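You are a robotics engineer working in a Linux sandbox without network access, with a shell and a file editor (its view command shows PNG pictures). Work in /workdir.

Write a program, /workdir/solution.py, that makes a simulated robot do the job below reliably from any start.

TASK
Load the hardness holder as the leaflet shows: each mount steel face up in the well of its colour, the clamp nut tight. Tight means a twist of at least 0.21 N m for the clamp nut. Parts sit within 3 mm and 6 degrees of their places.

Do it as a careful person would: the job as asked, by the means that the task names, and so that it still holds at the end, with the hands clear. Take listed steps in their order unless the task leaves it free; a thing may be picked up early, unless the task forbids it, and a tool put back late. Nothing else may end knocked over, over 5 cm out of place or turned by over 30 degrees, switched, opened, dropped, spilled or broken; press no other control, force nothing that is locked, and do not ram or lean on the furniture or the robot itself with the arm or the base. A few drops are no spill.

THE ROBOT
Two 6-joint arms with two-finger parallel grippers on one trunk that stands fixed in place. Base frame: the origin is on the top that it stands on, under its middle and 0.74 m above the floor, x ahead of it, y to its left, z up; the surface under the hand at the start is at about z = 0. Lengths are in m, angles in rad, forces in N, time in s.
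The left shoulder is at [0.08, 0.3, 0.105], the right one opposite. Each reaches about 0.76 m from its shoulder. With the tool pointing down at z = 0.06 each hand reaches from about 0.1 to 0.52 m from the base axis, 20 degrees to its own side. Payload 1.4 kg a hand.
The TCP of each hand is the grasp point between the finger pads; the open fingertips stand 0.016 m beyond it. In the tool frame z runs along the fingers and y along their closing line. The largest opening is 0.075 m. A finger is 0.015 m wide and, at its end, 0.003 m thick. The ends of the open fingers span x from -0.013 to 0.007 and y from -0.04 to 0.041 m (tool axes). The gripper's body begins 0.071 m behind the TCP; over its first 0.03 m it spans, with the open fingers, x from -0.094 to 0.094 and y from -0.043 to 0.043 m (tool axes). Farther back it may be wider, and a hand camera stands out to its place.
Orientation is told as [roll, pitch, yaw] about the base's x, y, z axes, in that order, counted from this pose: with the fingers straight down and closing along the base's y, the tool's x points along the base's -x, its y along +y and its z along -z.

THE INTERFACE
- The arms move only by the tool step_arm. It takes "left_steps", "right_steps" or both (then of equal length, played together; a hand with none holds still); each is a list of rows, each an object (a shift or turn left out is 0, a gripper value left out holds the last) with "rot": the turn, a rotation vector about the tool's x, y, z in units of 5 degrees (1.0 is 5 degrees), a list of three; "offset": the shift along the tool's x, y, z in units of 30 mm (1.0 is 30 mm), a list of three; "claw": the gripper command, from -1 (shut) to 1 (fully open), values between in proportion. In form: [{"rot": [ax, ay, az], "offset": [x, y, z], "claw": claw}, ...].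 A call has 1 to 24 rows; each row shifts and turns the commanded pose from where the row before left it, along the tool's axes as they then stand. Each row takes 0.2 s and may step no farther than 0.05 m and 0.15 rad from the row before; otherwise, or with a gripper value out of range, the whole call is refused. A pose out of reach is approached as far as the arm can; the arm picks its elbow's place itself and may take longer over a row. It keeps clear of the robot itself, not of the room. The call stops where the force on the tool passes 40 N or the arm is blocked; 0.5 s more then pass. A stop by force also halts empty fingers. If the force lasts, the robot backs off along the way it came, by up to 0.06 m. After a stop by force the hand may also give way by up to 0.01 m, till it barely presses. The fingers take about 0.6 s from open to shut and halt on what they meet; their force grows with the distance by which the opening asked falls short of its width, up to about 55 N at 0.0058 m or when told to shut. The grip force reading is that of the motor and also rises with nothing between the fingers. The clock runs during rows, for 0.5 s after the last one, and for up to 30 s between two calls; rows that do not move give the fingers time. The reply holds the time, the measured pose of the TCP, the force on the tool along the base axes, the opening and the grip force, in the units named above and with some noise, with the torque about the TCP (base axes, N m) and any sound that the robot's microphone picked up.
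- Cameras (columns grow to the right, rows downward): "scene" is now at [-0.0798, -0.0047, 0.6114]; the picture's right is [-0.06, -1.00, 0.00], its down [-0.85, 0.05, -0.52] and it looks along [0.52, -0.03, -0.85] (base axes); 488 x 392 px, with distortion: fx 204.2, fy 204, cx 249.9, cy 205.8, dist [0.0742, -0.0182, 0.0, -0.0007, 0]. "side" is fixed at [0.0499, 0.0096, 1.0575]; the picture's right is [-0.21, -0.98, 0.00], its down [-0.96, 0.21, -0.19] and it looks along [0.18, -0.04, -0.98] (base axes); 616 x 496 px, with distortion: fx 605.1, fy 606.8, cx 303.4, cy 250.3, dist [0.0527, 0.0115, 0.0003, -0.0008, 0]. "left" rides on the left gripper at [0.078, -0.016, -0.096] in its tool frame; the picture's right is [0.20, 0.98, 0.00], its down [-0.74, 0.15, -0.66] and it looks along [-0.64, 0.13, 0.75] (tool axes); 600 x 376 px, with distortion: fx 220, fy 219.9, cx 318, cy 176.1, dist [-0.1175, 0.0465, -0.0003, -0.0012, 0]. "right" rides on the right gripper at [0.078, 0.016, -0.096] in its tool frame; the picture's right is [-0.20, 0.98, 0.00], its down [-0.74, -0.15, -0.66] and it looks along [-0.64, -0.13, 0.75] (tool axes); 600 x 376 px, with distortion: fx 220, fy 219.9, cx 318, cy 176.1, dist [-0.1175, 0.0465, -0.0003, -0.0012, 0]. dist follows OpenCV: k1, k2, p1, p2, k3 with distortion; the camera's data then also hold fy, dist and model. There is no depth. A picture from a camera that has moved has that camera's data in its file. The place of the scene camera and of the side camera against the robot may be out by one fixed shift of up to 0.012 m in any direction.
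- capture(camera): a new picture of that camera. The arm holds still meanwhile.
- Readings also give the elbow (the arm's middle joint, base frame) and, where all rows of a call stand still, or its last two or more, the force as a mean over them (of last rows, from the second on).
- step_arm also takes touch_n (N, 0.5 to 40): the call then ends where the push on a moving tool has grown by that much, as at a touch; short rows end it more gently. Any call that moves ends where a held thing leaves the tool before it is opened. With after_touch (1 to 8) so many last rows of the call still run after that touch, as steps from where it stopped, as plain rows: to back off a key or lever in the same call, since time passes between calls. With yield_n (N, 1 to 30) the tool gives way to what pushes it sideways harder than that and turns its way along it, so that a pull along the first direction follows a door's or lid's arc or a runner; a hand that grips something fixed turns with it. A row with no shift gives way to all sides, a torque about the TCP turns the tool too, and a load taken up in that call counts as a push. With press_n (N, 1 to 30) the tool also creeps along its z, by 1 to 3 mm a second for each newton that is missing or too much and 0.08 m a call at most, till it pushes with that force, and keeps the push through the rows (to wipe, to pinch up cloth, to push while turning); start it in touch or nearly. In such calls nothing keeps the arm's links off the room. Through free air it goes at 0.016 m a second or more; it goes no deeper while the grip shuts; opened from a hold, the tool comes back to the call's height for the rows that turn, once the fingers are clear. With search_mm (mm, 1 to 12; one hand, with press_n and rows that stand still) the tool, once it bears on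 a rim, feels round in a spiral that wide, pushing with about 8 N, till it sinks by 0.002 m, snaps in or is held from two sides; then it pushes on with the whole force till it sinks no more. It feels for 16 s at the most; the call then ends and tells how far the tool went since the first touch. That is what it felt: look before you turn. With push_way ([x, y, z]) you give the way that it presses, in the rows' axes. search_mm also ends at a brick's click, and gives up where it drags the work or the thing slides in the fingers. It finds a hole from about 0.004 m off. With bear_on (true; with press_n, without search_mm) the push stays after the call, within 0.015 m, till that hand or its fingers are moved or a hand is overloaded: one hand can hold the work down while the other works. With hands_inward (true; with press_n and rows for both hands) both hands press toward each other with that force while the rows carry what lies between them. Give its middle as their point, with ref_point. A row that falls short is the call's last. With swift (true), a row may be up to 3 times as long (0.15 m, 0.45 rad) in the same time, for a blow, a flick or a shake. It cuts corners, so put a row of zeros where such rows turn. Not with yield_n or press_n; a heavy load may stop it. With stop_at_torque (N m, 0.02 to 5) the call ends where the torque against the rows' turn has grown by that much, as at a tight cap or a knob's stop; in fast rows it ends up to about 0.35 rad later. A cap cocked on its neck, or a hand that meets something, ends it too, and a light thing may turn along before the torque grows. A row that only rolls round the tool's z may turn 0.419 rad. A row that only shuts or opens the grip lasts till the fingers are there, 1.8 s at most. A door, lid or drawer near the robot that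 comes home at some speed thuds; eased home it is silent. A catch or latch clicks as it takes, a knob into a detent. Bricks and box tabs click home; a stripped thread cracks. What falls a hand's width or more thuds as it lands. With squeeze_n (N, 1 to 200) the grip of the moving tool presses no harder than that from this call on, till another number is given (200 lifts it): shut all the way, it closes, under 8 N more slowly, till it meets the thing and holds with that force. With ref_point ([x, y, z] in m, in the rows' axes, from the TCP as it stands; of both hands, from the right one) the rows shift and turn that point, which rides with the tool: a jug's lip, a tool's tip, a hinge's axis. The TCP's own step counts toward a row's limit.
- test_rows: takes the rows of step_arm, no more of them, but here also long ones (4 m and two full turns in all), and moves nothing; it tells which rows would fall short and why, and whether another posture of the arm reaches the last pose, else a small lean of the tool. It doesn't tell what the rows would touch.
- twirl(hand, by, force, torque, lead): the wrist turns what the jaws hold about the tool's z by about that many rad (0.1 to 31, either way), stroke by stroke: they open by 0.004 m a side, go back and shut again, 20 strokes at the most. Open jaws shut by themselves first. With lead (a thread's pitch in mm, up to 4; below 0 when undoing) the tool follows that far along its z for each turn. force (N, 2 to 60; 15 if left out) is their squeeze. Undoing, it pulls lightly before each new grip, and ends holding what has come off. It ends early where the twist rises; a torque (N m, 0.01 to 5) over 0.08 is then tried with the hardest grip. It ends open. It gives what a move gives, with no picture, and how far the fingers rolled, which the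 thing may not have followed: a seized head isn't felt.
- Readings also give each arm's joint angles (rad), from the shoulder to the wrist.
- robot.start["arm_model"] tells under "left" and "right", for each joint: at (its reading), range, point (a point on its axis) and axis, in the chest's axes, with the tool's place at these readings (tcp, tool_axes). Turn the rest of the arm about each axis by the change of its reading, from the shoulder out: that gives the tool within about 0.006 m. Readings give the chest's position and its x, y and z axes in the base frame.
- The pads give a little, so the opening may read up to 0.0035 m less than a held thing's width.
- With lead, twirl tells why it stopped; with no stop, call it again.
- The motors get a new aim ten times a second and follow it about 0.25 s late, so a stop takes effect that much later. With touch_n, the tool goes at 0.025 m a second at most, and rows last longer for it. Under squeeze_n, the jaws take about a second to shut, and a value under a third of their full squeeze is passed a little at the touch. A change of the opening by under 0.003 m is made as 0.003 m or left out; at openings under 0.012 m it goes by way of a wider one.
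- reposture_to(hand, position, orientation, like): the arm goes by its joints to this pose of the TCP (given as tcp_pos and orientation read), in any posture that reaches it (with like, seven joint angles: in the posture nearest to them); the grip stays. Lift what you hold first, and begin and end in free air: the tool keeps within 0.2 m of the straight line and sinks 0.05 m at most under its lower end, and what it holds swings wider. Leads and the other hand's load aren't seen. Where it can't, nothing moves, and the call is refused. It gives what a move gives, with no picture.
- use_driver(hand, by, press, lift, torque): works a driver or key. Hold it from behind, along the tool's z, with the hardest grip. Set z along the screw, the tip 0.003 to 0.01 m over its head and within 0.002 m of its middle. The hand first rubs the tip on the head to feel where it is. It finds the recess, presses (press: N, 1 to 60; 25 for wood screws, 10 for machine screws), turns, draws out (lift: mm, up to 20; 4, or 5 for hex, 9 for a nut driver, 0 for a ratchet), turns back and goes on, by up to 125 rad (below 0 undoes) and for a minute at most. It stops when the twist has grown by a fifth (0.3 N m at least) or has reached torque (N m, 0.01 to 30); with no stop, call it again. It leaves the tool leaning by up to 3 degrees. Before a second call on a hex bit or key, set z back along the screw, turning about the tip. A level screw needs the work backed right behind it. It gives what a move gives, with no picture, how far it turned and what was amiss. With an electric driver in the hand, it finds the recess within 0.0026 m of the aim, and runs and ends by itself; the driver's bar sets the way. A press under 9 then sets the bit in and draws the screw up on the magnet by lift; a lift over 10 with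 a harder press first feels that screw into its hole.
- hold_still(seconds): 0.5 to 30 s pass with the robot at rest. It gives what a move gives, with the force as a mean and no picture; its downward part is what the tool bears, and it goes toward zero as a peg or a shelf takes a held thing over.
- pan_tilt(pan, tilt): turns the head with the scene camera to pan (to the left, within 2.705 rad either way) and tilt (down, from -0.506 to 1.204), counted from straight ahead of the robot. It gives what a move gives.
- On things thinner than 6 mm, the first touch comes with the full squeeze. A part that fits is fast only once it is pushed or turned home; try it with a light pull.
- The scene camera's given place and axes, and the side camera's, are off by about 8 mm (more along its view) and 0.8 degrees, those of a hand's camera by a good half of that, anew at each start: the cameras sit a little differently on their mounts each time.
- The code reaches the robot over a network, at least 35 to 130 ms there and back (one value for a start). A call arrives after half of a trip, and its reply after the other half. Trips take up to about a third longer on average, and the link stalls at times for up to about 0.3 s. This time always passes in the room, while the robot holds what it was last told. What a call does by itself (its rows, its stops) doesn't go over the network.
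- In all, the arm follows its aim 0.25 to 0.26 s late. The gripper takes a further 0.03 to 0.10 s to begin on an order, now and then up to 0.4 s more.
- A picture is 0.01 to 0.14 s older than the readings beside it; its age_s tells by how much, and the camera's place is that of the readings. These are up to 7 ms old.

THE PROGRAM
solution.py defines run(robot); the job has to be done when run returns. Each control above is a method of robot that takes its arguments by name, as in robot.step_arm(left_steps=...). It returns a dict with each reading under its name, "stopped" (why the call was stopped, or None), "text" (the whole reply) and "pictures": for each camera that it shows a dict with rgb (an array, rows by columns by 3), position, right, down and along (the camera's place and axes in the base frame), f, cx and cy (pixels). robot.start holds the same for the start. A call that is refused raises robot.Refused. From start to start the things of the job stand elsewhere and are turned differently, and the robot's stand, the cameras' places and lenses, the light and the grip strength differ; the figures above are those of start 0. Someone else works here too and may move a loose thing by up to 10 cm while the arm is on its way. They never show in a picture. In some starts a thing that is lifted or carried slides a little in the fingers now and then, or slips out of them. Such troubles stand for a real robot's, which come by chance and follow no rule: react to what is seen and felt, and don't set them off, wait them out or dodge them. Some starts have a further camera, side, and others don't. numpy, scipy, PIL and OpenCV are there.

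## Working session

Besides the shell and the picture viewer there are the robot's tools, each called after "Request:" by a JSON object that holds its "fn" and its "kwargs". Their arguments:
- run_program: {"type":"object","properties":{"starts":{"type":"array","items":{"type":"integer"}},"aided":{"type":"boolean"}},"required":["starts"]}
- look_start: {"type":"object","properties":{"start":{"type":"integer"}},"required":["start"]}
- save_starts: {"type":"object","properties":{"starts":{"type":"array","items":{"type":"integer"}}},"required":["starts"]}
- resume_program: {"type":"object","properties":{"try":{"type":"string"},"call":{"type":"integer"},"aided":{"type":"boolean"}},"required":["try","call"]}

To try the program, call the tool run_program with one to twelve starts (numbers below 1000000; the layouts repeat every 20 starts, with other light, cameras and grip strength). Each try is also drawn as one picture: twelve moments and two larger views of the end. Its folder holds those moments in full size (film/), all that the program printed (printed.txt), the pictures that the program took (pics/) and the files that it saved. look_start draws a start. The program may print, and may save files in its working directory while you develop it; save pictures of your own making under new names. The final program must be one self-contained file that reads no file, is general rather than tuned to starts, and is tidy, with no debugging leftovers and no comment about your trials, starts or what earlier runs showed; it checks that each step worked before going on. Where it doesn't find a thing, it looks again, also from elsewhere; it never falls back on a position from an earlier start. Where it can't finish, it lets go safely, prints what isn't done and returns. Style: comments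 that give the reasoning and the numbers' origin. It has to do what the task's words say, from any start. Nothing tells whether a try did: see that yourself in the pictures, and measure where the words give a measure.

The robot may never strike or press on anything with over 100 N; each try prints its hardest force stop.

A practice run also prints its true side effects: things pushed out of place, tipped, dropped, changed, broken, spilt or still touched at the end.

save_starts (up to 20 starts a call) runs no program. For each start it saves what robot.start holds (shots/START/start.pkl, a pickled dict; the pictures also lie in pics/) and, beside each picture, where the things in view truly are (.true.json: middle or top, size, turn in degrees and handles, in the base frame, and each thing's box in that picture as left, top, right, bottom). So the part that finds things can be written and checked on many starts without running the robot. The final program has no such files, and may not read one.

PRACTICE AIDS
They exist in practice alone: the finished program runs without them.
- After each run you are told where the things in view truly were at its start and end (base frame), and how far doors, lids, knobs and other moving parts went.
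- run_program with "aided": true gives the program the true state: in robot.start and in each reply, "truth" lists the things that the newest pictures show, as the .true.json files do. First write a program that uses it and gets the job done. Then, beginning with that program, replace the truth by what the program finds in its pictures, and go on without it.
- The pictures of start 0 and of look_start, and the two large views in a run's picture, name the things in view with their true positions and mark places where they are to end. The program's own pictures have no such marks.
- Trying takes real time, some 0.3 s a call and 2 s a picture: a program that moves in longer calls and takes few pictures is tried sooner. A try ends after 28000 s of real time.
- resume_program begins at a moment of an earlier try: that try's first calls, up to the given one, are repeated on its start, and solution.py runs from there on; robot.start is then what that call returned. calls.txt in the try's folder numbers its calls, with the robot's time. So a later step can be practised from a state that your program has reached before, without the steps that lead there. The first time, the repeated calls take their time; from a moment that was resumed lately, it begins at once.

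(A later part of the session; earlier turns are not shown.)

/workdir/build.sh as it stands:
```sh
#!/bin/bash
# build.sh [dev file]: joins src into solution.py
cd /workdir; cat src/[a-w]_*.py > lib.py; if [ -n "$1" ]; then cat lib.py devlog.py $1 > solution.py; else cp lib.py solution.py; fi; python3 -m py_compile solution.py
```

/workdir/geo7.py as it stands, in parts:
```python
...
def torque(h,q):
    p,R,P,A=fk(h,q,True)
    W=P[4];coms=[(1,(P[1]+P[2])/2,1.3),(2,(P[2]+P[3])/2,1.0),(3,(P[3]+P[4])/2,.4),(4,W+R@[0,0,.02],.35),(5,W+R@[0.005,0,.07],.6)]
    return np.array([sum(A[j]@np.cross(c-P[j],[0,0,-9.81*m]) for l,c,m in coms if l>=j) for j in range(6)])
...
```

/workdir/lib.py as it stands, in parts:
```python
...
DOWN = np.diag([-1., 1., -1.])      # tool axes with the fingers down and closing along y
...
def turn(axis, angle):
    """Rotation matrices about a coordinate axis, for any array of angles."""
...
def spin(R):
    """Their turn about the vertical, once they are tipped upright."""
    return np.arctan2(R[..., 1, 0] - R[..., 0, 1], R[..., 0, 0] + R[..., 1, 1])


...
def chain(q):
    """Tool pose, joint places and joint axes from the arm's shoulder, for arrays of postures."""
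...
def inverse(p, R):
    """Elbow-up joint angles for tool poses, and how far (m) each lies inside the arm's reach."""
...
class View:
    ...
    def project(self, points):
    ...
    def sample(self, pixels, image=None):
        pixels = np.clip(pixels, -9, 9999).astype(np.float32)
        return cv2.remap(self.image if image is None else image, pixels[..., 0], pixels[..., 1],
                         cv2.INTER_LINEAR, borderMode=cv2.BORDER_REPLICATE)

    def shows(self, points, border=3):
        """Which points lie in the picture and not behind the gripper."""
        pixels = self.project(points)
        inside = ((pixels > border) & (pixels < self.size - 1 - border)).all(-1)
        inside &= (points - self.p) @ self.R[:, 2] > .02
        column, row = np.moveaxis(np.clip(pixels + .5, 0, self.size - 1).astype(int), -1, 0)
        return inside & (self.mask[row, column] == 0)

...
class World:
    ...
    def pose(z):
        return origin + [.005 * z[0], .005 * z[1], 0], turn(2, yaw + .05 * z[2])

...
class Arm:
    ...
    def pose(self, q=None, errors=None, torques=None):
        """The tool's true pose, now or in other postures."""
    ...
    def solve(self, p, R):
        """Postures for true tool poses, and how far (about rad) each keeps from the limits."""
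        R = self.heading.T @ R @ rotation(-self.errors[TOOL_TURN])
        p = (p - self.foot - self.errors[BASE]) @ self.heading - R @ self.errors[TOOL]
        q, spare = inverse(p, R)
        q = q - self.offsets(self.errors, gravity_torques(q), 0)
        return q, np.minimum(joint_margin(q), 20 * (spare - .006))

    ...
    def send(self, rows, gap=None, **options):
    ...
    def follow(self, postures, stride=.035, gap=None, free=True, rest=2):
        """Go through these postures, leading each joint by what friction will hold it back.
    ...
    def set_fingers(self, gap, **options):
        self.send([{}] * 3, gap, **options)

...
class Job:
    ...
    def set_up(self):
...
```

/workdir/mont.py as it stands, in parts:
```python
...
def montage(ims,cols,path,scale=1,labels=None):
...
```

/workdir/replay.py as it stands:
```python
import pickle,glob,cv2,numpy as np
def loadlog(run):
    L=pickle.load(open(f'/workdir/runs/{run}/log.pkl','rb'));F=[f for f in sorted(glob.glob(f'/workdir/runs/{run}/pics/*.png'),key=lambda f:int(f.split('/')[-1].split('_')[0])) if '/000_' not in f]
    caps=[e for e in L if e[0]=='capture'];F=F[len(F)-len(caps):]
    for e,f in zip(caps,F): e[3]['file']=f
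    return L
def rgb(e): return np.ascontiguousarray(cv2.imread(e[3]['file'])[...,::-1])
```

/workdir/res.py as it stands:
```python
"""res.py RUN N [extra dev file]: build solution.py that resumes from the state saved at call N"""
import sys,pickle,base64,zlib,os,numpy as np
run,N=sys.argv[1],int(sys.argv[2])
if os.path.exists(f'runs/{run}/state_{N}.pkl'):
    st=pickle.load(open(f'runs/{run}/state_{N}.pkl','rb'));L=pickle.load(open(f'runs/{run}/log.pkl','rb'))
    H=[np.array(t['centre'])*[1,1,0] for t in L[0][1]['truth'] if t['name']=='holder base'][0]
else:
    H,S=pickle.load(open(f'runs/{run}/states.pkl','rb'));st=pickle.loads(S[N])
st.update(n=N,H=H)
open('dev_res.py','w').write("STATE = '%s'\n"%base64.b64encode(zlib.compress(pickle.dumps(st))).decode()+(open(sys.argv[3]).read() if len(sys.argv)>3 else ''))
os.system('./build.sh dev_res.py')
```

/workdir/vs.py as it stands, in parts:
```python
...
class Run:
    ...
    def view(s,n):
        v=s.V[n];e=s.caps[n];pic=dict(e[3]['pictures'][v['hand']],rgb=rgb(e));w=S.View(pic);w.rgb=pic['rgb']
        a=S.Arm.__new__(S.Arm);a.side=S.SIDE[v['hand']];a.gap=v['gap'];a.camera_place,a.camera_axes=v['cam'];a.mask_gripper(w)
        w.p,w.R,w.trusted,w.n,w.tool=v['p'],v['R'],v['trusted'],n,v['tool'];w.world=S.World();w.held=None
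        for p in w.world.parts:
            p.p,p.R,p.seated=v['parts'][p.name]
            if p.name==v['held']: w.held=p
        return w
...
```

Request:
{"fn": "resume_program", "kwargs": {"try": "013_start35", "call": 437, "aided": true}}

```text
start 35: the program ran to its end; ended at 516 s after 5 calls; force stops 0; side effects: none; picture: runs/015_start35/film.png
truly, at the start (base frame, m): polished mount middle [0.395, 0.18, 0.02], turned -176.0 degrees; polished mount middle [0.416, 0.008, 0.02], turned 161.0 degrees; polished mount middle [0.133, 0.069, 0.01], turned 180.0 degrees; polished mount middle [0.137, -0.068, 0.01], turned -139.0 degrees; polished mount middle [0.194, 0.345, 0.01], turned -151.0 degrees; polished mount middle [0.299, 0.296, 0.02], turned -51.0 degrees; guide pin middle [0.33, 0.338, 0.017], turned 148.0 degrees; guide pin middle [0.398, 0.243, 0.027], turned -157.0 degrees; window cover middle [0.333, -0.282, 0.02], turned -22.0 degrees; clamp washer middle [0.23, 0.265, 0.02], turned -90.0 degrees; clamp nut middle [0.165, -0.012, 0.008], turned -96.0 degrees; blue t-shirt middle [0.312, 0.472, 0.044], its own corners (two of the hem, then the upper outer ends) [[0.32, 0.378, 0.003], [0.294, 0.482, 0.002], [0.441, 0.391, 0.012], [0.253, 0.403, 0.001]], the middle of its top edge [0.344, 0.582, 0.005], 12% lying open; yellow duster middle [0.267, -0.489, 0.018], its own corners [[0.304, -0.417, 0.001], [0.345, -0.531, 0.001], [0.293, -0.564, 0.016], [0.185, -0.499, 0.001]], 23% lying open; hardness holder leaflet middle [0.589, -0.06, 0.133], turned -91.0 degrees; grey kit board middle [0.315, 0.0, 0.011], turned -90.0 degrees; holder base middle [0.28, 0.0, 0.045], turned -90.0 degrees
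truly, at the end (base frame, m): polished mount middle [0.28, -0.054, 0.032], turned -90.0 degrees; polished mount middle [0.327, -0.027, 0.032], turned -94.0 degrees; polished mount middle [0.327, 0.027, 0.032], turned -90.0 degrees; polished mount middle [0.28, 0.054, 0.032], turned -90.0 degrees; polished mount middle [0.233, 0.027, 0.032], turned -90.0 degrees; polished mount middle [0.233, -0.027, 0.032], turned -90.0 degrees; guide pin middle [0.214, 0.0, 0.039], turned 147.0 degrees; guide pin middle [0.346, 0.0, 0.039], turned -7.0 degrees; window cover middle [0.28, 0.0, 0.052], turned 90.0 degrees; clamp washer middle [0.28, 0.0, 0.064], turned 109.0 degrees; clamp nut middle [0.28, 0.0, 0.083], turned -74.0 degrees; holder base middle [0.28, 0.0, 0.045], turned -90.0 degrees; grey kit board middle [0.315, 0.0, 0.011], turned -90.0 degrees; yellow duster middle [0.267, -0.489, 0.018], its own corners [[0.304, -0.417, 0.001], [0.345, -0.531, 0.001], [0.293, -0.564, 0.016], [0.185, -0.499, 0.001]], 23% lying open; hardness holder leaflet middle [0.589, -0.06, 0.133], turned -91.0 degrees
 in note
    _note(*items)
    ~~~~~^^^^^^^^
  File "solution.py", line 1936, in note
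    elif isinstance(x, tuple): out.append('err %s' % ((arm.pose()[0] - x[0]) @ x[1] * 1e3))
                                                      ~~~~~~~~~~~~~~~~~~~~~~~^~~~~~
ValueError: matmul: Input operand 1 does not have enough dimensions (has 0, gufunc core with signature (n?,k),(k,m?)->(n?,m?) requires 1)

calls 442 clock 515.8 real 18
```

```bash
cd /workdir && cat runs/015_start35/out.txt | head -3; sed -i 's/return t and (t\[0\]\[.centre.\], t\[0\]\[.yaw.\], t\[0\]\[.tilt.\])/return str(t and (t[0]["centre"], t[0]["yaw"], t[0]["tilt"]))/' e10.py; grep -n "return str" e10.py; python3 res.py 013_start35 437 e10.py
```

```text
[  52.1 -167.9] 33
    438 lag [  5.6 -30.6  22.9 -29.8 -15.6  -8.5] F [ 1.1 -4.9  2.3] T [50. 13.  7.] p [-0.7 -1.1 97.1] ([0.28, 0.0, 0.083], -74.0, 0) gap 32.8 49.9
Traceback (most recent call last):
3:    return str(t and (t[0]["centre"], t[0]["yaw"], t[0]["tilt"]))
```

Request:
{"fn": "resume_program", "kwargs": {"try": "013_start35", "call": 437, "aided": true}}

```text
start 35: the program ran to its end; ended at 764 s after 99 calls; force stops 0; side effects: none; picture: runs/016_start35/film.png
truly, at the start (base frame, m): polished mount middle [0.395, 0.18, 0.02], turned -176.0 degrees; polished mount middle [0.416, 0.008, 0.02], turned 161.0 degrees; polished mount middle [0.133, 0.069, 0.01], turned 180.0 degrees; polished mount middle [0.137, -0.068, 0.01], turned -139.0 degrees; polished mount middle [0.194, 0.345, 0.01], turned -151.0 degrees; polished mount middle [0.299, 0.296, 0.02], turned -51.0 degrees; guide pin middle [0.33, 0.338, 0.017], turned 148.0 degrees; guide pin middle [0.398, 0.243, 0.027], turned -157.0 degrees; window cover middle [0.333, -0.282, 0.02], turned -22.0 degrees; clamp washer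 middle [0.23, 0.265, 0.02], turned -90.0 degrees; clamp nut middle [0.165, -0.012, 0.008], turned -96.0 degrees; blue t-shirt middle [0.312, 0.472, 0.044], its own corners (two of the hem, then the upper outer ends) [[0.32, 0.378, 0.003], [0.294, 0.482, 0.002], [0.441, 0.391, 0.012], [0.253, 0.403, 0.001]], the middle of its top edge [0.344, 0.582, 0.005], 12% lying open; yellow duster middle [0.267, -0.489, 0.018], its own corners [[0.304, -0.417, 0.001], [0.345, -0.531, 0.001], [0.293, -0.564, 0.016], [0.185, -0.499, 0.001]], 23% lying open; hardness holder leaflet middle [0.589, -0.06, 0.133], turned -91.0 degrees; grey kit board middle [0.315, 0.0, 0.011], turned -90.0 degrees; holder base middle [0.28, 0.0, 0.045], turned -90.0 degrees
truly, at the end (base frame, m): polished mount middle [0.281, -0.054, 0.032], turned -90.0 degrees; polished mount middle [0.327, -0.027, 0.032], turned -94.0 degrees; polished mount middle [0.327, 0.027, 0.032], turned -90.0 degrees; polished mount middle [0.281, 0.054, 0.032], turned -90.0 degrees; polished mount middle [0.233, 0.027, 0.032], turned -90.0 degrees; polished mount middle [0.233, -0.027, 0.032], turned -90.0 degrees; guide pin middle [0.214, 0.0, 0.039], turned 147.0 degrees; guide pin middle [0.346, 0.0, 0.039], turned -7.0 degrees; window cover middle [0.28, 0.0, 0.052], turned 90.0 degrees; clamp washer middle [0.28, 0.0, 0.064], turned 109.0 degrees; clamp nut middle [0.28, 0.0, 0.074], turned -86.0 degrees; holder base middle [0.28, 0.0, 0.045], turned -90.0 degrees; grey kit board middle [0.315, 0.0, 0.011], turned -90.0 degrees; yellow duster middle [0.267, -0.489, 0.018], its own corners [[0.304, -0.417, 0.001], [0.345, -0.531, 0.001], [0.293, -0.564, 0.016], [0.185, -0.499, 0.001]], 23% lying open; hardness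 holder leaflet middle [0.589, -0.06, 0.133], turned -91.0 degrees
calls 536 clock 763.8 real 750
```

```bash
cd /workdir && cut -c1-200 runs/016_start35/out.txt | sed 's/  */ /g; s/\[0.28, 0.0, //'
```

```text
[ 52.1 -167.9] 33
 438 lag [ 5.4 -30.3 22.6 -29.9 -15.4 -6.3] F [ 1.1 -4.8 2.3] T [48. 12. 7.] p [-0.7 -1.1 97.1] (0.083], -74.0, 0) gap 32.8 49.9
442 STATE 0 [ 0. -0.2 83.2] 0.78 fix 0.89/278 [ 0.6 -2.3 95.9] (0.083], -74.0, 0) clock 515.8
 445 lag [ -7.3 10.1 -21.1 7.2 22. -39.3] F [-3.9 2.5 -0.4] T [-6. -5. 7.] p [-2.1 0.4 94.5] (0.083], -149.0, 0) gap 34.4 10.7
 446 lag [ -6.9 -40.9 25.7 -24.7 15.3 -41.3] F [ 1.2 -2.8 0.8] T [-5. -4. 4.] p [-0.2 -0.1 95.6] (0.082], 134.0, 0) gap 34.4 9.6
 447 lag [ 2.8 -37.3 22.3 -14.1 -9.9 -43.7] F [ 3. -3.2 0.4] T [2. 6. 9.] p [ 2.3 -0.1 95.9] (0.082], 64.0, 0) gap 34.0 8.3
451 STATE 1 [ 0.1 -0.2 82.3] 0.78 fix 0.88/279 [-0.3 -0.9 96.2] (0.082], 63.0, 0) clock 539.5
 454 lag [ -7.2 10.6 -16.5 5.3 19.3 -43.5] F [-2.8 1.5 0.5] T [6. 0. 6.] p [-1.4 0.1 94.8] (0.082], -12.0, 0) gap 34.7 12.6
 455 lag [ -7.6 -40.3 30. -24.3 19.2 -46.1] F [ 0.9 -2.1 2.8] T [-6. -5. 3.] p [-0.5 -0.7 95.9] (0.081], -88.0, 0) gap 34.7 12.0
 456 lag [ 7.7 -38.4 27.4 -18.9 12. -45.8] F [ 0.8 -2.4 1. ] T [-13. 4. 7.] p [ 1.9 0.3 96.2] (0.081], -158.0, 0) gap 34.6 12.3
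460 STATE 2 [ 0. -0.2 81.4] 0.78 fix 0.89/279 [-0. -1.1 96.4] (0.081], -159.0, 0) clock 563.1
 463 lag [ -6.5 13.5 -18.1 6.5 19. -44.3] F [-3.8 3.6 -0.7] T [-1. -4. 8.] p [-1.7 -0. 94.5] (0.081], 127.0, 0) gap 35.3 14.3
 464 lag [ -5.9 -37.6 31.7 -25.1 17. -41. ] F [ 3. -3.8 2. ] T [ 5. 14. 5.] p [-0.6 -0.7 95.6] (0.08], 51.0, 0) gap 35.3 13.9
 465 lag [ 5.3 -35.9 30.5 -18.7 -8.3 -46. ] F [ 2.6 -3.2 1.6] T [-5. 5. 6.] p [ 2. 0.1 95.8] (0.08], -18.0, 0) gap 35.1 13.6
469 STATE 3 [ 0.1 -0.2 80.4] 0.76 fix 0.88/275 [-0.4 0.2 93.9] (0.08], -19.0, 0) clock 586.8
 472 lag [ -5.6 9.7 -13.3 3.9 14.4 -47.7] F [-2.4 3.7 0.4] T [-2. 4. 5.] p [-1.1 -0.3 93.2] (0.08], -92.0, 0) gap 35.5 13.7
 473 lag [ -6.1 -34.5 24.6 -15.9 18.2 -40.6] F [ 1. -3.4 2.3] T [-7. -6. 6.] p [-0.5 -1. 93.9] (0.08], -168.0, 0) gap 35.5 14.1
 474 lag [ 8.7 -30.4 18.2 -6.7 -12.2 -48.4] F [ 1. -2.1 2.3] T [-12. -1. 5.] p [ 1.2 0.2 93.8] (0.079], 123.0, 0) gap 35.5 13.7
478 STATE 4 [ 0.1 -0.2 79.5] 0.74 fix 0.88/273 [-0.2 0.2 93.3] (0.079], 122.0, 0) clock 611.2
 481 lag [ -5.2 11.4 -18. 8.4 13.9 -50.1] F [-2.7 2.7 0.6] T [-6. 6. 9.] p [-1.2 -0.3 91.7] (0.079], 49.0, 0) gap 35.5 13.0
 482 lag [ -5.6 -35.9 26.3 -16.1 17.8 -49.3] F [ 0. -3.3 1.7] T [-4. 2. 8.] p [-0.7 -1.5 92.6] (0.079], -26.0, 0) gap 35.5 13.1
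 483 lag [ 8.7 -32.7 21.9 -11.4 -9.9 -48.6] F [ 0.8 -2.8 2.9] T [-4. -5. 6.] p [ 1. 0.2 92.7] (0.078], -95.0, 0) gap 35.5 13.9
487 STATE 5 [ 0. -0.1 78.6] 0.73 fix 0.89/271 [ 0.1 0.4 91.7] (0.078], -96.0, 0) clock 635.4
 490 lag [ -7.5 15.8 -26.3 19.3 14. -48.4] F [-3.7 2.8 0.1] T [-5. 1. 8.] p [-0.1 -0.3 90.1] (0.078], -166.0, 0) gap 34.7 11.2
 491 lag [ -3.1 -38. 28.1 -7.5 22.1 -50. ] F [ 1.8 -5.3 1. ] T [ 8. 11. 6.] p [-0.8 -4.6 91.3] (0.078], 128.0, 0) gap 33.1 12.0
 492 lag [ 12.4 -34.5 23.8 -17.1 -1.9 -48.8] F [-0.5 -1.9 1.5] T [-9. -2. 9.] p [-1.6 -0.7 91.7] (0.077], 59.0, 0) gap 33.1 11.9
496 STATE 6 [ 0. -0.1 77.8] 0.74 fix 0.89/272 [-0.1 0.3 91. ] (0.077], 58.0, 0) clock 659.1
 499 lag [ -4.7 13.4 -20.4 13.1 12.8 -36.8] F [-3.7 3.8 0.2] T [-2. 4. 9.] p [-0.6 -0.2 89.9] (0.077], -22.0, 0) gap 33.1 10.1
 500 lag [ -5.4 -40.3 30. -17.4 18.2 -48.7] F [ 1.3 -3.5 1.5] T [-4. 6. 7.] p [-0.5 -2. 90.9] (0.077], -97.0, 0) gap 33.1 9.9
 501 lag [ 9.3 -32.7 20.9 -12.8 -10.8 -42.7] F [-0.1 -3.7 1.4] T [-3. -5. 7.] p [ 0.6 0.3 91.4] (0.077], -166.0, 0) gap 33.1 10.6
505 STATE 7 [ 0.1 -0.1 77. ] 0.80 fix 0.89/273 [-1.1 0.8 91.3] (0.077], -167.0, 0) clock 683.2
 508 lag [ -5.9 12.7 -14.1 4.1 16.2 -48.4] F [-2.5 3.1 -0.5] T [ 1. -1. 3.] p [-1.2 -0.2 90.7] (0.076], 117.0, 0) gap 33.7 7.6
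 509 lag [ -7. -29.4 22.8 -16.2 19.6 -49.8] F [ 1.5 -2.3 1.5] T [-12. -5. 4.] p [-0.7 -1.1 91.5] (0.076], 38.0, 0) gap 33.1 12.5
 510 lag [ 7.9 -28.3 22.2 -14.3 -10.9 -50.1] F [ 0. -2.4 3.8] T [-3. -8. 7.] p [ 1.3 0.4 91.8] (0.076], -31.0, 0) gap 33.1 12.3
514 STATE 8 [ 0.2 -0. 76. ] 0.81 fix 0.88/270 [-0. 0.2 89.6] (0.076], -31.0, 0) clock 707.2
 517 lag [ -6.5 9.2 -13.3 5.1 14.2 -50.9] F [-2.6 3.5 0.1] T [-4. 1. 4.] p [-0.7 -0.4 88.6] (0.075], -107.0, 0) gap 33.8 8.5
 518 lag [ -4.8 -40.3 32.9 -23. 15.3 -54.7] F [ 2.2 -3.3 1.9] T [2. 5. 4.] p [-0.7 -1.7 89.6] (0.075], 176.0, 0) gap 33.7 7.7
 519 lag [ 6.6 -36.2 28.8 -19.1 -6.9 -51. ] F [ 0.3 -3.2 0.9] T [-8. -3. 7.] p [ 1.2 -0.1 89.9] (0.075], 105.0, 0) gap 33.1 12.9
523 STATE 9 [ 0.3 -0.1 75.1] 0.79 fix 0.89/268 [-1.1 0.3 88.4] (0.075], 104.0, 0) clock 731.3
 526 lag [ -7.1 13.9 -19.6 8.5 17.4 -50.6] F [-3. 2.6 0. ] T [5. 6. 7.] p [-1.3 -0.1 87.8] (0.074], 28.0, 0) gap 33.8 9.2
 527 lag [ -6.6 -42.8 35.4 -28.2 17.5 -54. ] F [ 1.4 -4.7 1.2] T [ 7. 12. 6.] p [-0.5 -1.4 88.5] (0.074], -49.0, 0) gap 33.7 7.3
 528 lag [ 5.9 -43.1 37.3 -30.6 -3.8 -45.2] F [ 0.9 -2.4 1.6] T [-2. 2. 7.] p [ 1.2 -0.2 88.7] (0.074], -85.0, 0) gap 34.9 8.1
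532 STATE 10 [ 0.1 0.1 74.2] 0.74 fix 0.89/267 [-0.1 0.2 87.6] (0.074], -85.0, 0) clock 755.4
stopped in row 14 (left hand): the held thing left the tool; the commanded pose is now the measured one
```

```bash
cd /workdir && cat > e11.py <<'E'
def nut_truth():
    t = [t for t in TAP.truth if 'nut' in t['name']]
    return str(t and (t[0]["centre"][2], t[0]["yaw"], t[0]["tilt"]))
def job_run(self):
    self.set_up(); arm = self.arm
    def show(tag):
        r = arm.reply
        print(tag, TAP.n, 'lag', (arm.aim - arm.q) * 1e3, 'q5 %.1f' % (arm.q[5] * 1e3), 'F', arm.force, 'T', arm.torque * 100, nut_truth(), 'gap %.1f' % (arm.gap * 1e3), r[arm.hand + '_grip_force'], r['stopped'], [l for l in r['text'].split('\n') if 'sound' in l or 'mean t' in l])
    p, R = arm.pose()
    # free air: friction of the wrist
    yaw = spin(R @ DOWN)
    for k in range(3):
        yaw -= .03; arm.follow([arm.solve(p, turn(2, yaw) @ DOWN)[0]], free=False, rest=3); show('free')
    print(arm.reply['text'])
    arm.set_fingers(0, squeeze_n=50); arm.send([{}] * 4); show('shut')
    for k in range(40):
        rows = [{'rot': [0, 0, np.degrees(.015) / 5]}] + [{}] * 3
        arm.aim = inverse(*[f for f in (chain(arm.aim)[0], chain(arm.aim)[1] @ turn(2, .015))])[0]
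        try: arm.send(rows)
        except Interrupted as e: print(e)
        show('turn')
        if abs(arm.torque[2]) > .55: break
    arm.set_fingers(.05); show('open')
Job.run = job_run
E
python3 res.py 016_start35 532 e11.py
```

```text
(no output)
```

Request:
{"fn": "resume_program", "kwargs": {"try": "016_start35", "call": 532, "aided": true}}

```text
start 35: the program ran to its end; ended at 792 s after 27 calls; force stops 0; side effects: none; picture: runs/017_start35/film.png
truly, at the start (base frame, m): polished mount middle [0.395, 0.18, 0.02], turned -176.0 degrees; polished mount middle [0.416, 0.008, 0.02], turned 161.0 degrees; polished mount middle [0.133, 0.069, 0.01], turned 180.0 degrees; polished mount middle [0.137, -0.068, 0.01], turned -139.0 degrees; polished mount middle [0.194, 0.345, 0.01], turned -151.0 degrees; polished mount middle [0.299, 0.296, 0.02], turned -51.0 degrees; guide pin middle [0.33, 0.338, 0.017], turned 148.0 degrees; guide pin middle [0.398, 0.243, 0.027], turned -157.0 degrees; window cover middle [0.333, -0.282, 0.02], turned -22.0 degrees; clamp washer middle [0.23, 0.265, 0.02], turned -90.0 degrees; clamp nut middle [0.165, -0.012, 0.008], turned -96.0 degrees; blue t-shirt middle [0.312, 0.472, 0.044], its own corners (two of the hem, then the upper outer ends) [[0.32, 0.378, 0.003], [0.294, 0.482, 0.002], [0.441, 0.391, 0.012], [0.253, 0.403, 0.001]], the middle of its top edge [0.344, 0.582, 0.005], 12% lying open; yellow duster middle [0.267, -0.489, 0.018], its own corners [[0.304, -0.417, 0.001], [0.345, -0.531, 0.001], [0.293, -0.564, 0.016], [0.185, -0.499, 0.001]], 23% lying open; hardness holder leaflet middle [0.589, -0.06, 0.133], turned -91.0 degrees; grey kit board middle [0.315, 0.0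, 0.011], turned -90.0 degrees; holder base middle [0.28, 0.0, 0.045], turned -90.0 degrees
truly, at the end (base frame, m): polished mount middle [0.281, -0.054, 0.032], turned -90.0 degrees; polished mount middle [0.327, -0.027, 0.032], turned -94.0 degrees; polished mount middle [0.327, 0.027, 0.032], turned -90.0 degrees; polished mount middle [0.281, 0.054, 0.032], turned -90.0 degrees; polished mount middle [0.233, 0.027, 0.032], turned -89.0 degrees; polished mount middle [0.234, -0.027, 0.032], turned -90.0 degrees; guide pin middle [0.214, 0.0, 0.039], turned 147.0 degrees; guide pin middle [0.346, 0.0, 0.039], turned -7.0 degrees; window cover middle [0.28, 0.0, 0.052], turned 90.0 degrees; clamp washer middle [0.281, 0.0, 0.064], turned 109.0 degrees; clamp nut middle [0.28, 0.0, 0.074], turned -100.0 degrees; holder base middle [0.28, 0.0, 0.045], turned -90.0 degrees; grey kit board middle [0.315, 0.0, 0.011], turned -90.0 degrees; yellow duster middle [0.267, -0.489, 0.018], its own corners [[0.304, -0.417, 0.001], [0.345, -0.531, 0.001], [0.293, -0.564, 0.016], [0.185, -0.499, 0.001]], 23% lying open; hardness holder leaflet middle [0.589, -0.06, 0.133], turned -91.0 degrees
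calls 559 clock 792.5 real 132
```

```bash
cd /workdir && grep -v "^right\|^chest\|^head" runs/017_start35/out.txt | cut -c1-200 | sed 's/  */ /g'
```

```text
free 533 lag [ 10.6 20.6 -21.4 18.7 -16.9 -24.2] q5 1753.8 F [-3.2 2.1 -2.5] T [-2. -6. 1.] (0.074, -85.0, 0) gap 49.9 0.2 None []
free 534 lag [ 9.8 16.2 -8.4 6.5 -16.8 -27.6] q5 1726.8 F [-3.2 2.1 -0.7] T [ 0. -4. 1.] (0.074, -85.0, 0) gap 49.9 0.1 None []
free 535 lag [ 9.1 17.1 17.1 -18.5 -16.8 -25.2] q5 1694.1 F [-0.5 0.7 0.5] T [6. 2. 4.] (0.074, -85.0, 0) gap 49.9 0.1 None []
clock: 760.1
left_tcp_pos: [0.278, -0.0111, 0.0964]
left_orientation: [-0.057, 0.059, 0.869]
left_contact_force: [-0.5, 0.7, 0.5]
left_mean force: [-0.78, 0.43, 0.38]
left_torque: [0.06, 0.02, 0.04]
left_finger_gap: 0.0499
left_grip_force: 0.1
left_joint angles: [0.822, 0.325, 0.0, 1.574, 1.178, 1.518, 1.695]
left_elbow: [0.1312, 0.2243, 0.355]
left joints allow a turn about the tool's z of: [3.84, -0.349]
shut 537 lag [ 7.3 17.2 15. -19. -12.5 -25.5] q5 1694.3 F [-0.8 0.3 2.9] T [ 4. -6. 15.] (0.074, -85.0, 0) gap 32.9 49.5 None []
turn 538 lag [ 6.2 18.8 11.7 -18.1 -10.2 -37.5] q5 1691.2 F [-2.1 1.8 1.2] T [ 0. -11. 19.] (0.074, -85.0, 0) gap 32.9 49.2 None []
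turn 539 lag [ 7. 22. 7.7 -16.6 -11.2 -51.2] q5 1689.8 F [-0.8 1. 0.2] T [17. 1. 19.] (0.074, -85.0, 0) gap 32.9 49.6 None []
turn 540 lag [ 6.9 23.4 5.7 -16.3 -10.9 -61.1] q5 1684.6 F [-2. -0.1 1.4] T [20. 6. 25.] (0.074, -86.0, 0) gap 32.8 49.1 None []
turn 541 lag [ 6.1 25.3 2.7 -13.9 -9.2 -61.5] q5 1669.9 F [-2.7 1. 1.1] T [27. 7. 32.] (0.074, -86.0, 0) gap 32.8 48.9 None []
turn 542 lag [ 6.1 27.4 -0.1 -11.1 -8.6 -62.7] q5 1656.0 F [-1.2 0.9 1.1] T [30. 16. 32.] (0.074, -87.0, 0) gap 32.8 48.9 None []
turn 543 lag [ 6.7 29.4 -2.8 -9.1 -11.1 -68.3] q5 1646.6 F [-1.8 0.8 1.5] T [26. 20. 33.] (0.074, -88.0, 0) gap 32.8 48.6 None []
turn 544 lag [ 5.6 31. -5.5 -6.9 -9.3 -68.4] q5 1631.6 F [-1.3 0.2 1.9] T [40. 16. 31.] (0.074, -89.0, 0) gap 32.8 49.2 None []
turn 545 lag [ 5.4 32.3 -8. -4.4 -8.6 -71.3] q5 1619.6 F [-2.3 0. 2.2] T [42. 16. 32.] (0.074, -90.0, 0) gap 32.8 48.8 None []
turn 546 lag [ 4.6 33.4 -9.7 -2.8 -7.5 -69.6] q5 1603.0 F [-2.6 0.8 2. ] T [42. 11. 38.] (0.074, -91.0, 0) gap 32.8 49.1 None []
turn 547 lag [ 5.5 29.9 -5.5 -5.8 -8.1 -63.3] q5 1581.7 F [-2.3 1.7 1.3] T [16. 5. 36.] (0.074, -92.0, 0) gap 32.8 48.7 None []
turn 548 lag [ 3.3 32.2 -9.5 -2.1 -5. -63.4] q5 1567.0 F [-2.3 1.3 1.3] T [18. 5. 41.] (0.074, -93.0, 0) gap 32.8 48.6 None []
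turn 549 lag [ 4.2 30. -6.6 -4.8 -5.9 -61.1] q5 1549.8 F [-3.3 2.8 2.2] T [ 1. -11. 38.] (0.074, -94.0, 0) gap 32.8 48.4 None []
turn 550 lag [ 3.1 29.3 -5.8 -5.8 -5. -62. ] q5 1535.8 F [-2.5 2.9 1.5] T [15. 11. 37.] (0.074, -94.0, 0) gap 32.8 48.5 None []
turn 551 lag [ 3.3 29.1 -6.1 -6.1 -4.1 -63.3] q5 1522.3 F [-5.6 3.7 1.9] T [-13. -16. 44.] (0.074, -95.0, 0) gap 32.8 49.0 None []
turn 552 lag [ 3.5 22.3 1.2 -12.9 -3.3 -60. ] q5 1504.3 F [-5. 3.8 0.5] T [-20. -21. 39.] (0.074, -96.0, 0) gap 32.8 49.1 None []
turn 553 lag [ 2.4 25.6 -3.2 -9.3 -2.5 -66.2] q5 1495.7 F [-2.9 0.6 0.5] T [25. 7. 42.] (0.074, -97.0, 0) gap 32.8 49.1 None []
turn 554 lag [ 2.7 28.3 -6.9 -6.8 -1.9 -74.6] q5 1489.4 F [-2.4 0.1 2.2] T [25. 1. 39.] (0.074, -97.0, 0) gap 32.8 49.1 None []
turn 555 lag [ 2.5 30.6 -10.4 -4.2 -3.1 -78.4] q5 1478.4 F [-2.3 0.1 1.5] T [28. 5. 44.] (0.074, -98.0, 0) gap 32.8 48.8 None []
turn 556 lag [ 1.6 28.5 -8.4 -5.4 -1.7 -71.5] q5 1456.9 F [-3. 1.9 1.2] T [25. -2. 47.] (0.074, -99.0, 0) gap 32.8 48.8 None []
turn 557 lag [ 1.2 30.2 -10.8 -3.5 -0.8 -76.3] q5 1447.0 F [-2.9 0.8 2.2] T [35. 6. 45.] (0.074, -99.0, 0) gap 32.8 49.0 None []
turn 558 lag [ 1.9 29.8 -10.4 -4.3 -1.8 -75.9] q5 1431.9 F [-4.2 1.9 1.4] T [-3. -4. 56.] (0.074, -100.0, 0) gap 32.8 48.8 None []
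open 559 lag [ -0.2 18.2 -6.4 -7.2 1. -24.3] q5 1380.3 F [-2.6 2.2 -0.9] T [-4. 2. -3.] (0.074, -100.0, 0) gap 49.7 0.0 None []
```

```bash
cd /workdir && cat > t20.py <<'E'
from vs import *
from lib import *
from mont import montage
best=[]
for run in('012_start35','012_start22','012_start24','013_start35'):
    r=Run(run);t=[t for e in r.L for t in (e[-1].get('truth') or []) if 'leaflet' in t['name']][0];c=np.array(t['centre'])-r.H
    yaw=np.radians(t['yaw']+90);Rz=turn(2,yaw);u=Rz@[0,-1,0];w=Rz@[np.sin(.47),0,np.cos(.47)]
    a,b=np.meshgrid(np.linspace(-.23,.23,920),np.linspace(.16,-.16,640));P=c+a[...,None]*u+b[...,None]*w
    for n in list(r.V)[::1]:
        v=r.V[n]
        if (c-v['p'])@v['R'][:,2]/np.linalg.norm(c-v['p'])<.55: continue
        w_=r.view(n);s=w_.shows(P[::16,::16]).mean();best.append((s/np.linalg.norm(c-v['p'])**.5,run,n,w_.sample(w_.project(P),w_.rgb)))
    best=sorted(best,key=lambda x:-x[0])[:4]
montage([b[3] for b in best[:2]],2,'v/a.png',1,['%s %d'%b[1:3] for b in best])
E
python3 t20.py
```

```text
(no output)
```

View /workdir/v/a.png

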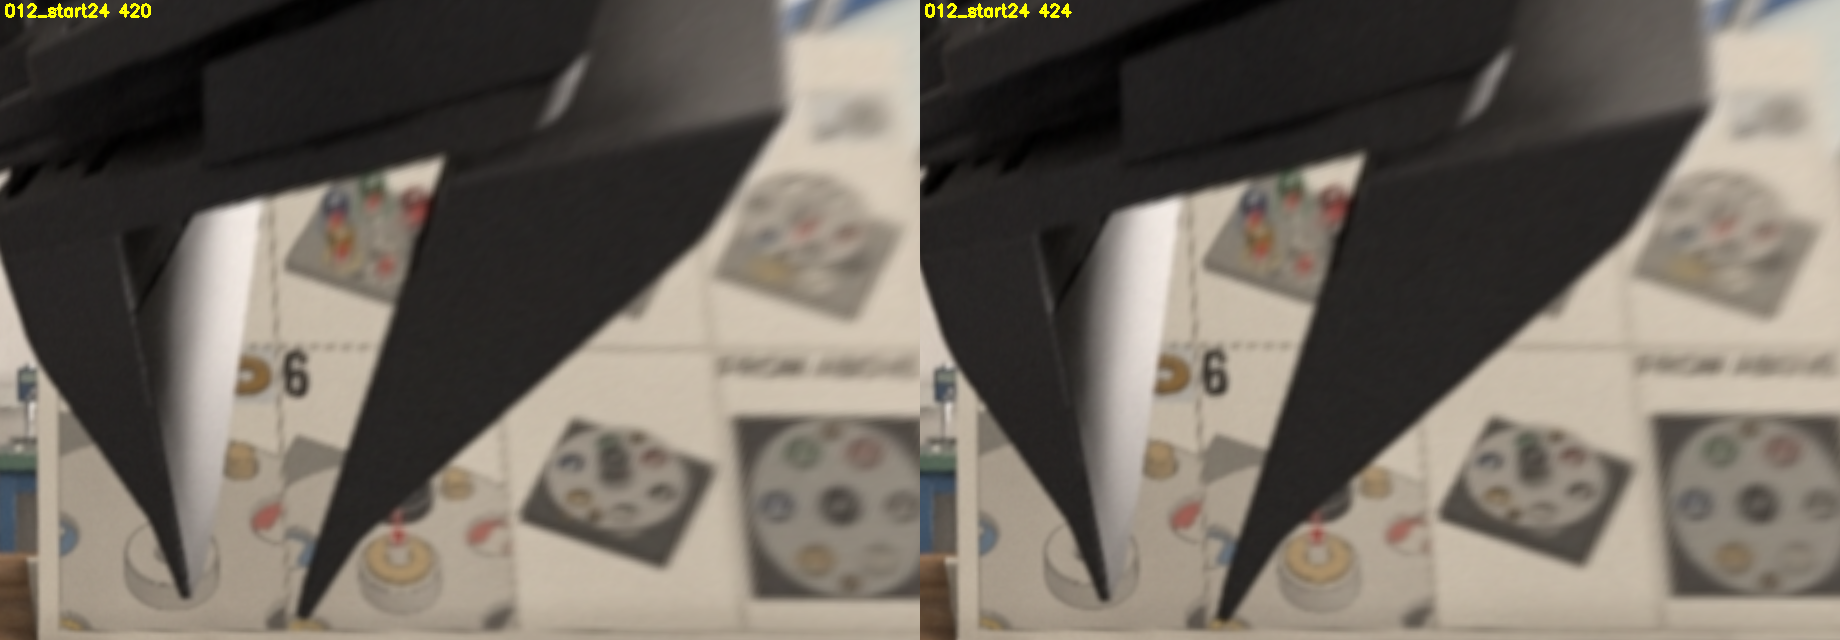

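```bash
cd /workdir && ls && wc -l src/*.py && cat build.sh && cat devlog.py
```

```text
__pycache__
build.sh
dev_res.py
devlog.py
ds.py
e10.py
e11.py
e2.py
e3.py
e4.py
e5.py
e6.py
e7.py
e8.py
e9.py
explib.py
fing0.py
fing1.py
geo1.py
geo10.py
geo2.py
geo3.py
geo4.py
geo5.py
geo6.py
geo7.py
geo8.py
geo9.py
kin.py
kin0.py
lib.py
mock.py
mont.py
pics
replay.py
rerun.py
res.py
runs
sh.py
shots
show.py
solution.py
src
start0
t1.py
t10.py
t11.py
t12.py
t13.py
t14.py
t15.py
t16.py
t17.py
t18.py
t19.py
t2.py
t20.py
t3.py
t4.py
t5.py
t6.py
t7.py
t8.py
t9.py
v
vis0.py
vs.py
  133 src/a_geom.py
  132 src/b_vision.py
  220 src/c_world.py
  411 src/d_arm.py
  150 src/e_track.py
  208 src/f_find.py
  220 src/g_plan.py
  417 src/h_job.py
    6 src/w_run.py
 1897 total
#!/bin/bash
# build.sh [dev file]: joins src into solution.py
cd /workdir; cat src/[a-w]_*.py > lib.py; if [ -n "$1" ]; then cat lib.py devlog.py $1 > solution.py; else cp lib.py solution.py; fi; python3 -m py_compile solution.py


# ---- dev logging ----
import pickle, time, traceback, contextlib
np.set_printoptions(precision=1, suppress=True, linewidth=250)
STOP_BEFORE_NUT = False
class Tap:
    def __init__(s, robot):
        s._r = robot; s.start = robot.start; s.Refused = robot.Refused; s.n = 0; s.log = [('start', robot.start)]; s.truth = robot.start.get('truth'); s.t0 = time.time(); s.clock = 0; s.pics = 0; s.notes = {}; s.states = {}
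        s.H = next((np.array(t['centre']) * [1, 1, 0] for t in s.truth or [] if t['name'] == 'holder base'), None)
    def __getattr__(s, name):
        f = getattr(s._r, name)
        def call(**k):
            r = f(**k); s.n += 1; s.pics += name == 'capture'
            c = dict(r); s.truth = r.get('truth') or s.truth; s.clock = r.get('clock', s.clock)
            if r.get('pictures'): c['pictures'] = {a: {x: y for x, y in b.items() if x != 'rgb'} for a, b in r['pictures'].items()}
            s.log.append((name, s.n, k, c)); return r
        return call
    def save(s):
        pickle.dump(s.log, open('log.pkl', 'wb')); pickle.dump(s.notes, open('views.pkl', 'wb')); pickle.dump((s.H, s.states), open('states.pkl', 'wb')); print('calls', s.n, 'clock', s.clock, 'real %.0f' % (time.time() - s.t0))
NAMES = dict(mount='polished mount', pin='guide pin', cover='window cover', washer='clamp washer', nut='clamp nut')
def true_of(part):
    if not TAP.truth or part.p is None: return ''
    H = TAP.H
    c = [(np.array(t['centre']) - H, t) for t in TAP.truth if t['name'] == NAMES[part.kind]]
    if not c: return ''
    c, t = min(c, key=lambda c: np.linalg.norm(c[0] - part.p))
    return ' true(%d %d %d T%d y%d)' % (*np.round(c * 1e3), t['tilt'], wrap(t['yaw'] + 90, 360))
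def note(*items):
    out = []; arm = None
    for x in items:
        if isinstance(x, Part):
            out.append(x.name.split()[0] + (' ?' if x.p is None else ' (%.1f %.1f %.1f T%.0f y%.0f) q%.1f %s' % (*x.p * 1e3, np.degrees(tilt(x.R)), np.degrees(spin(x.R)), x.quality, x.steel or '')) + true_of(x))
        elif isinstance(x, Arm):
            arm = x; out.append('fix %.2f/%d' % (x.view.fit.support, x.view.fit.used))
            if x.held and hasattr(x, 'last_fit'): out.append('sup %.2f grip %s %s gap %.1f F %s' % (x.last_fit.support, x.grip[0] * 1e3, x.grip[1][:2, 2] * 57.3, x.gap * 1e3, x.force))
        elif isinstance(x, Move):
            out.append('none' if x.arm is None else '%s cost %.1f yaw %.0f pitch %.0f %s %s T%.0f' % (x.arm.hand, x.cost, np.degrees(x.yaw), np.degrees(x.pitch), 'FINAL' if x.final else 'relay', x.p * 1e3, np.degrees(tilt(x.R))))
        elif isinstance(x, tuple): out.append('err %s' % ((arm.pose()[0] - x[0]) @ x[1] * 1e3))
        else: out.append(str(x))
    print(TAP.n, *out)
_look = Arm.look
def look(self):
    self.view = v = _look(self)
    TAP.notes[TAP.n] = dict(n=TAP.n, hand=self.hand, p=v.p, R=v.R, trusted=v.trusted, gap=self.gap, tool=self.pose(), cam=(self.camera_place, self.camera_axes), held=self.held and self.held.name, parts={p.name: (p.p, p.R, p.seated) for p in self.world.parts})
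    return v
Arm.look = look
_run = run
def run(robot):
    global TAP
    TAP = Tap(robot); err = None
    with open('out.txt', 'w', buffering=1) as f, contextlib.redirect_stdout(f):
        try: _run(TAP)
        except Exception: err = traceback.format_exc(); print(err)
    if err: print(err[-400:])
    print(''.join(l for l in open('out.txt') if 'Not done' in l), end='')
    TAP.save()


def state_of(job):
    def clean(a): return {k: v for k, v in a.__dict__.items() if k not in ('robot', 'world', 'view', 'last_fit', 'reply', 'held')}
    w = job.world
    return dict(parts=[dict(p.__dict__) for p in w.parts], world={k: w.__dict__[k] for k in ('last_seen', 'mirages')},
        arms=[dict(clean(a), held=w.parts.index(a.held) if a.held else None) for a in job.arms], arm=job.arms.index(job.arm) if job.arm else None)
STATE = None
_set_up, _search, _note = Job.set_up, Job.search, note
def set_up(job):
    global JOB
    JOB = job
    if not STATE: return _set_up(job)
    import base64, zlib
    st = pickle.loads(zlib.decompress(base64.b64decode(STATE))); w = job.world
    TAP.n = st['n']; TAP.H = st['H']
    for p, d in zip(w.parts, st['parts']): p.__dict__.update({k: v for k, v in d.items() if k not in ('solids', 'radius', 'height')})
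    w.__dict__.update(st['world'])
    for d in st['arms']:
        a = Arm.__new__(Arm); a.__dict__.update(d); a.robot, a.world, a.reply = job.robot, w, job.robot.start; a.held = None if d['held'] is None else w.parts[d['held']]; job.arms.append(a)
    job.arm = None if st['arm'] is None else job.arms[st['arm']]
def search(job, wanted, whole=False):
    if not (whole and STATE): _search(job, wanted, whole)
def note(*items):
    _note(*items)
    if items[0] in ('SEATED', 'put', 'STATE', '  set down'): TAP.states[TAP.n] = pickle.dumps(state_of(JOB))
Job.set_up, Job.search = set_up, search
```

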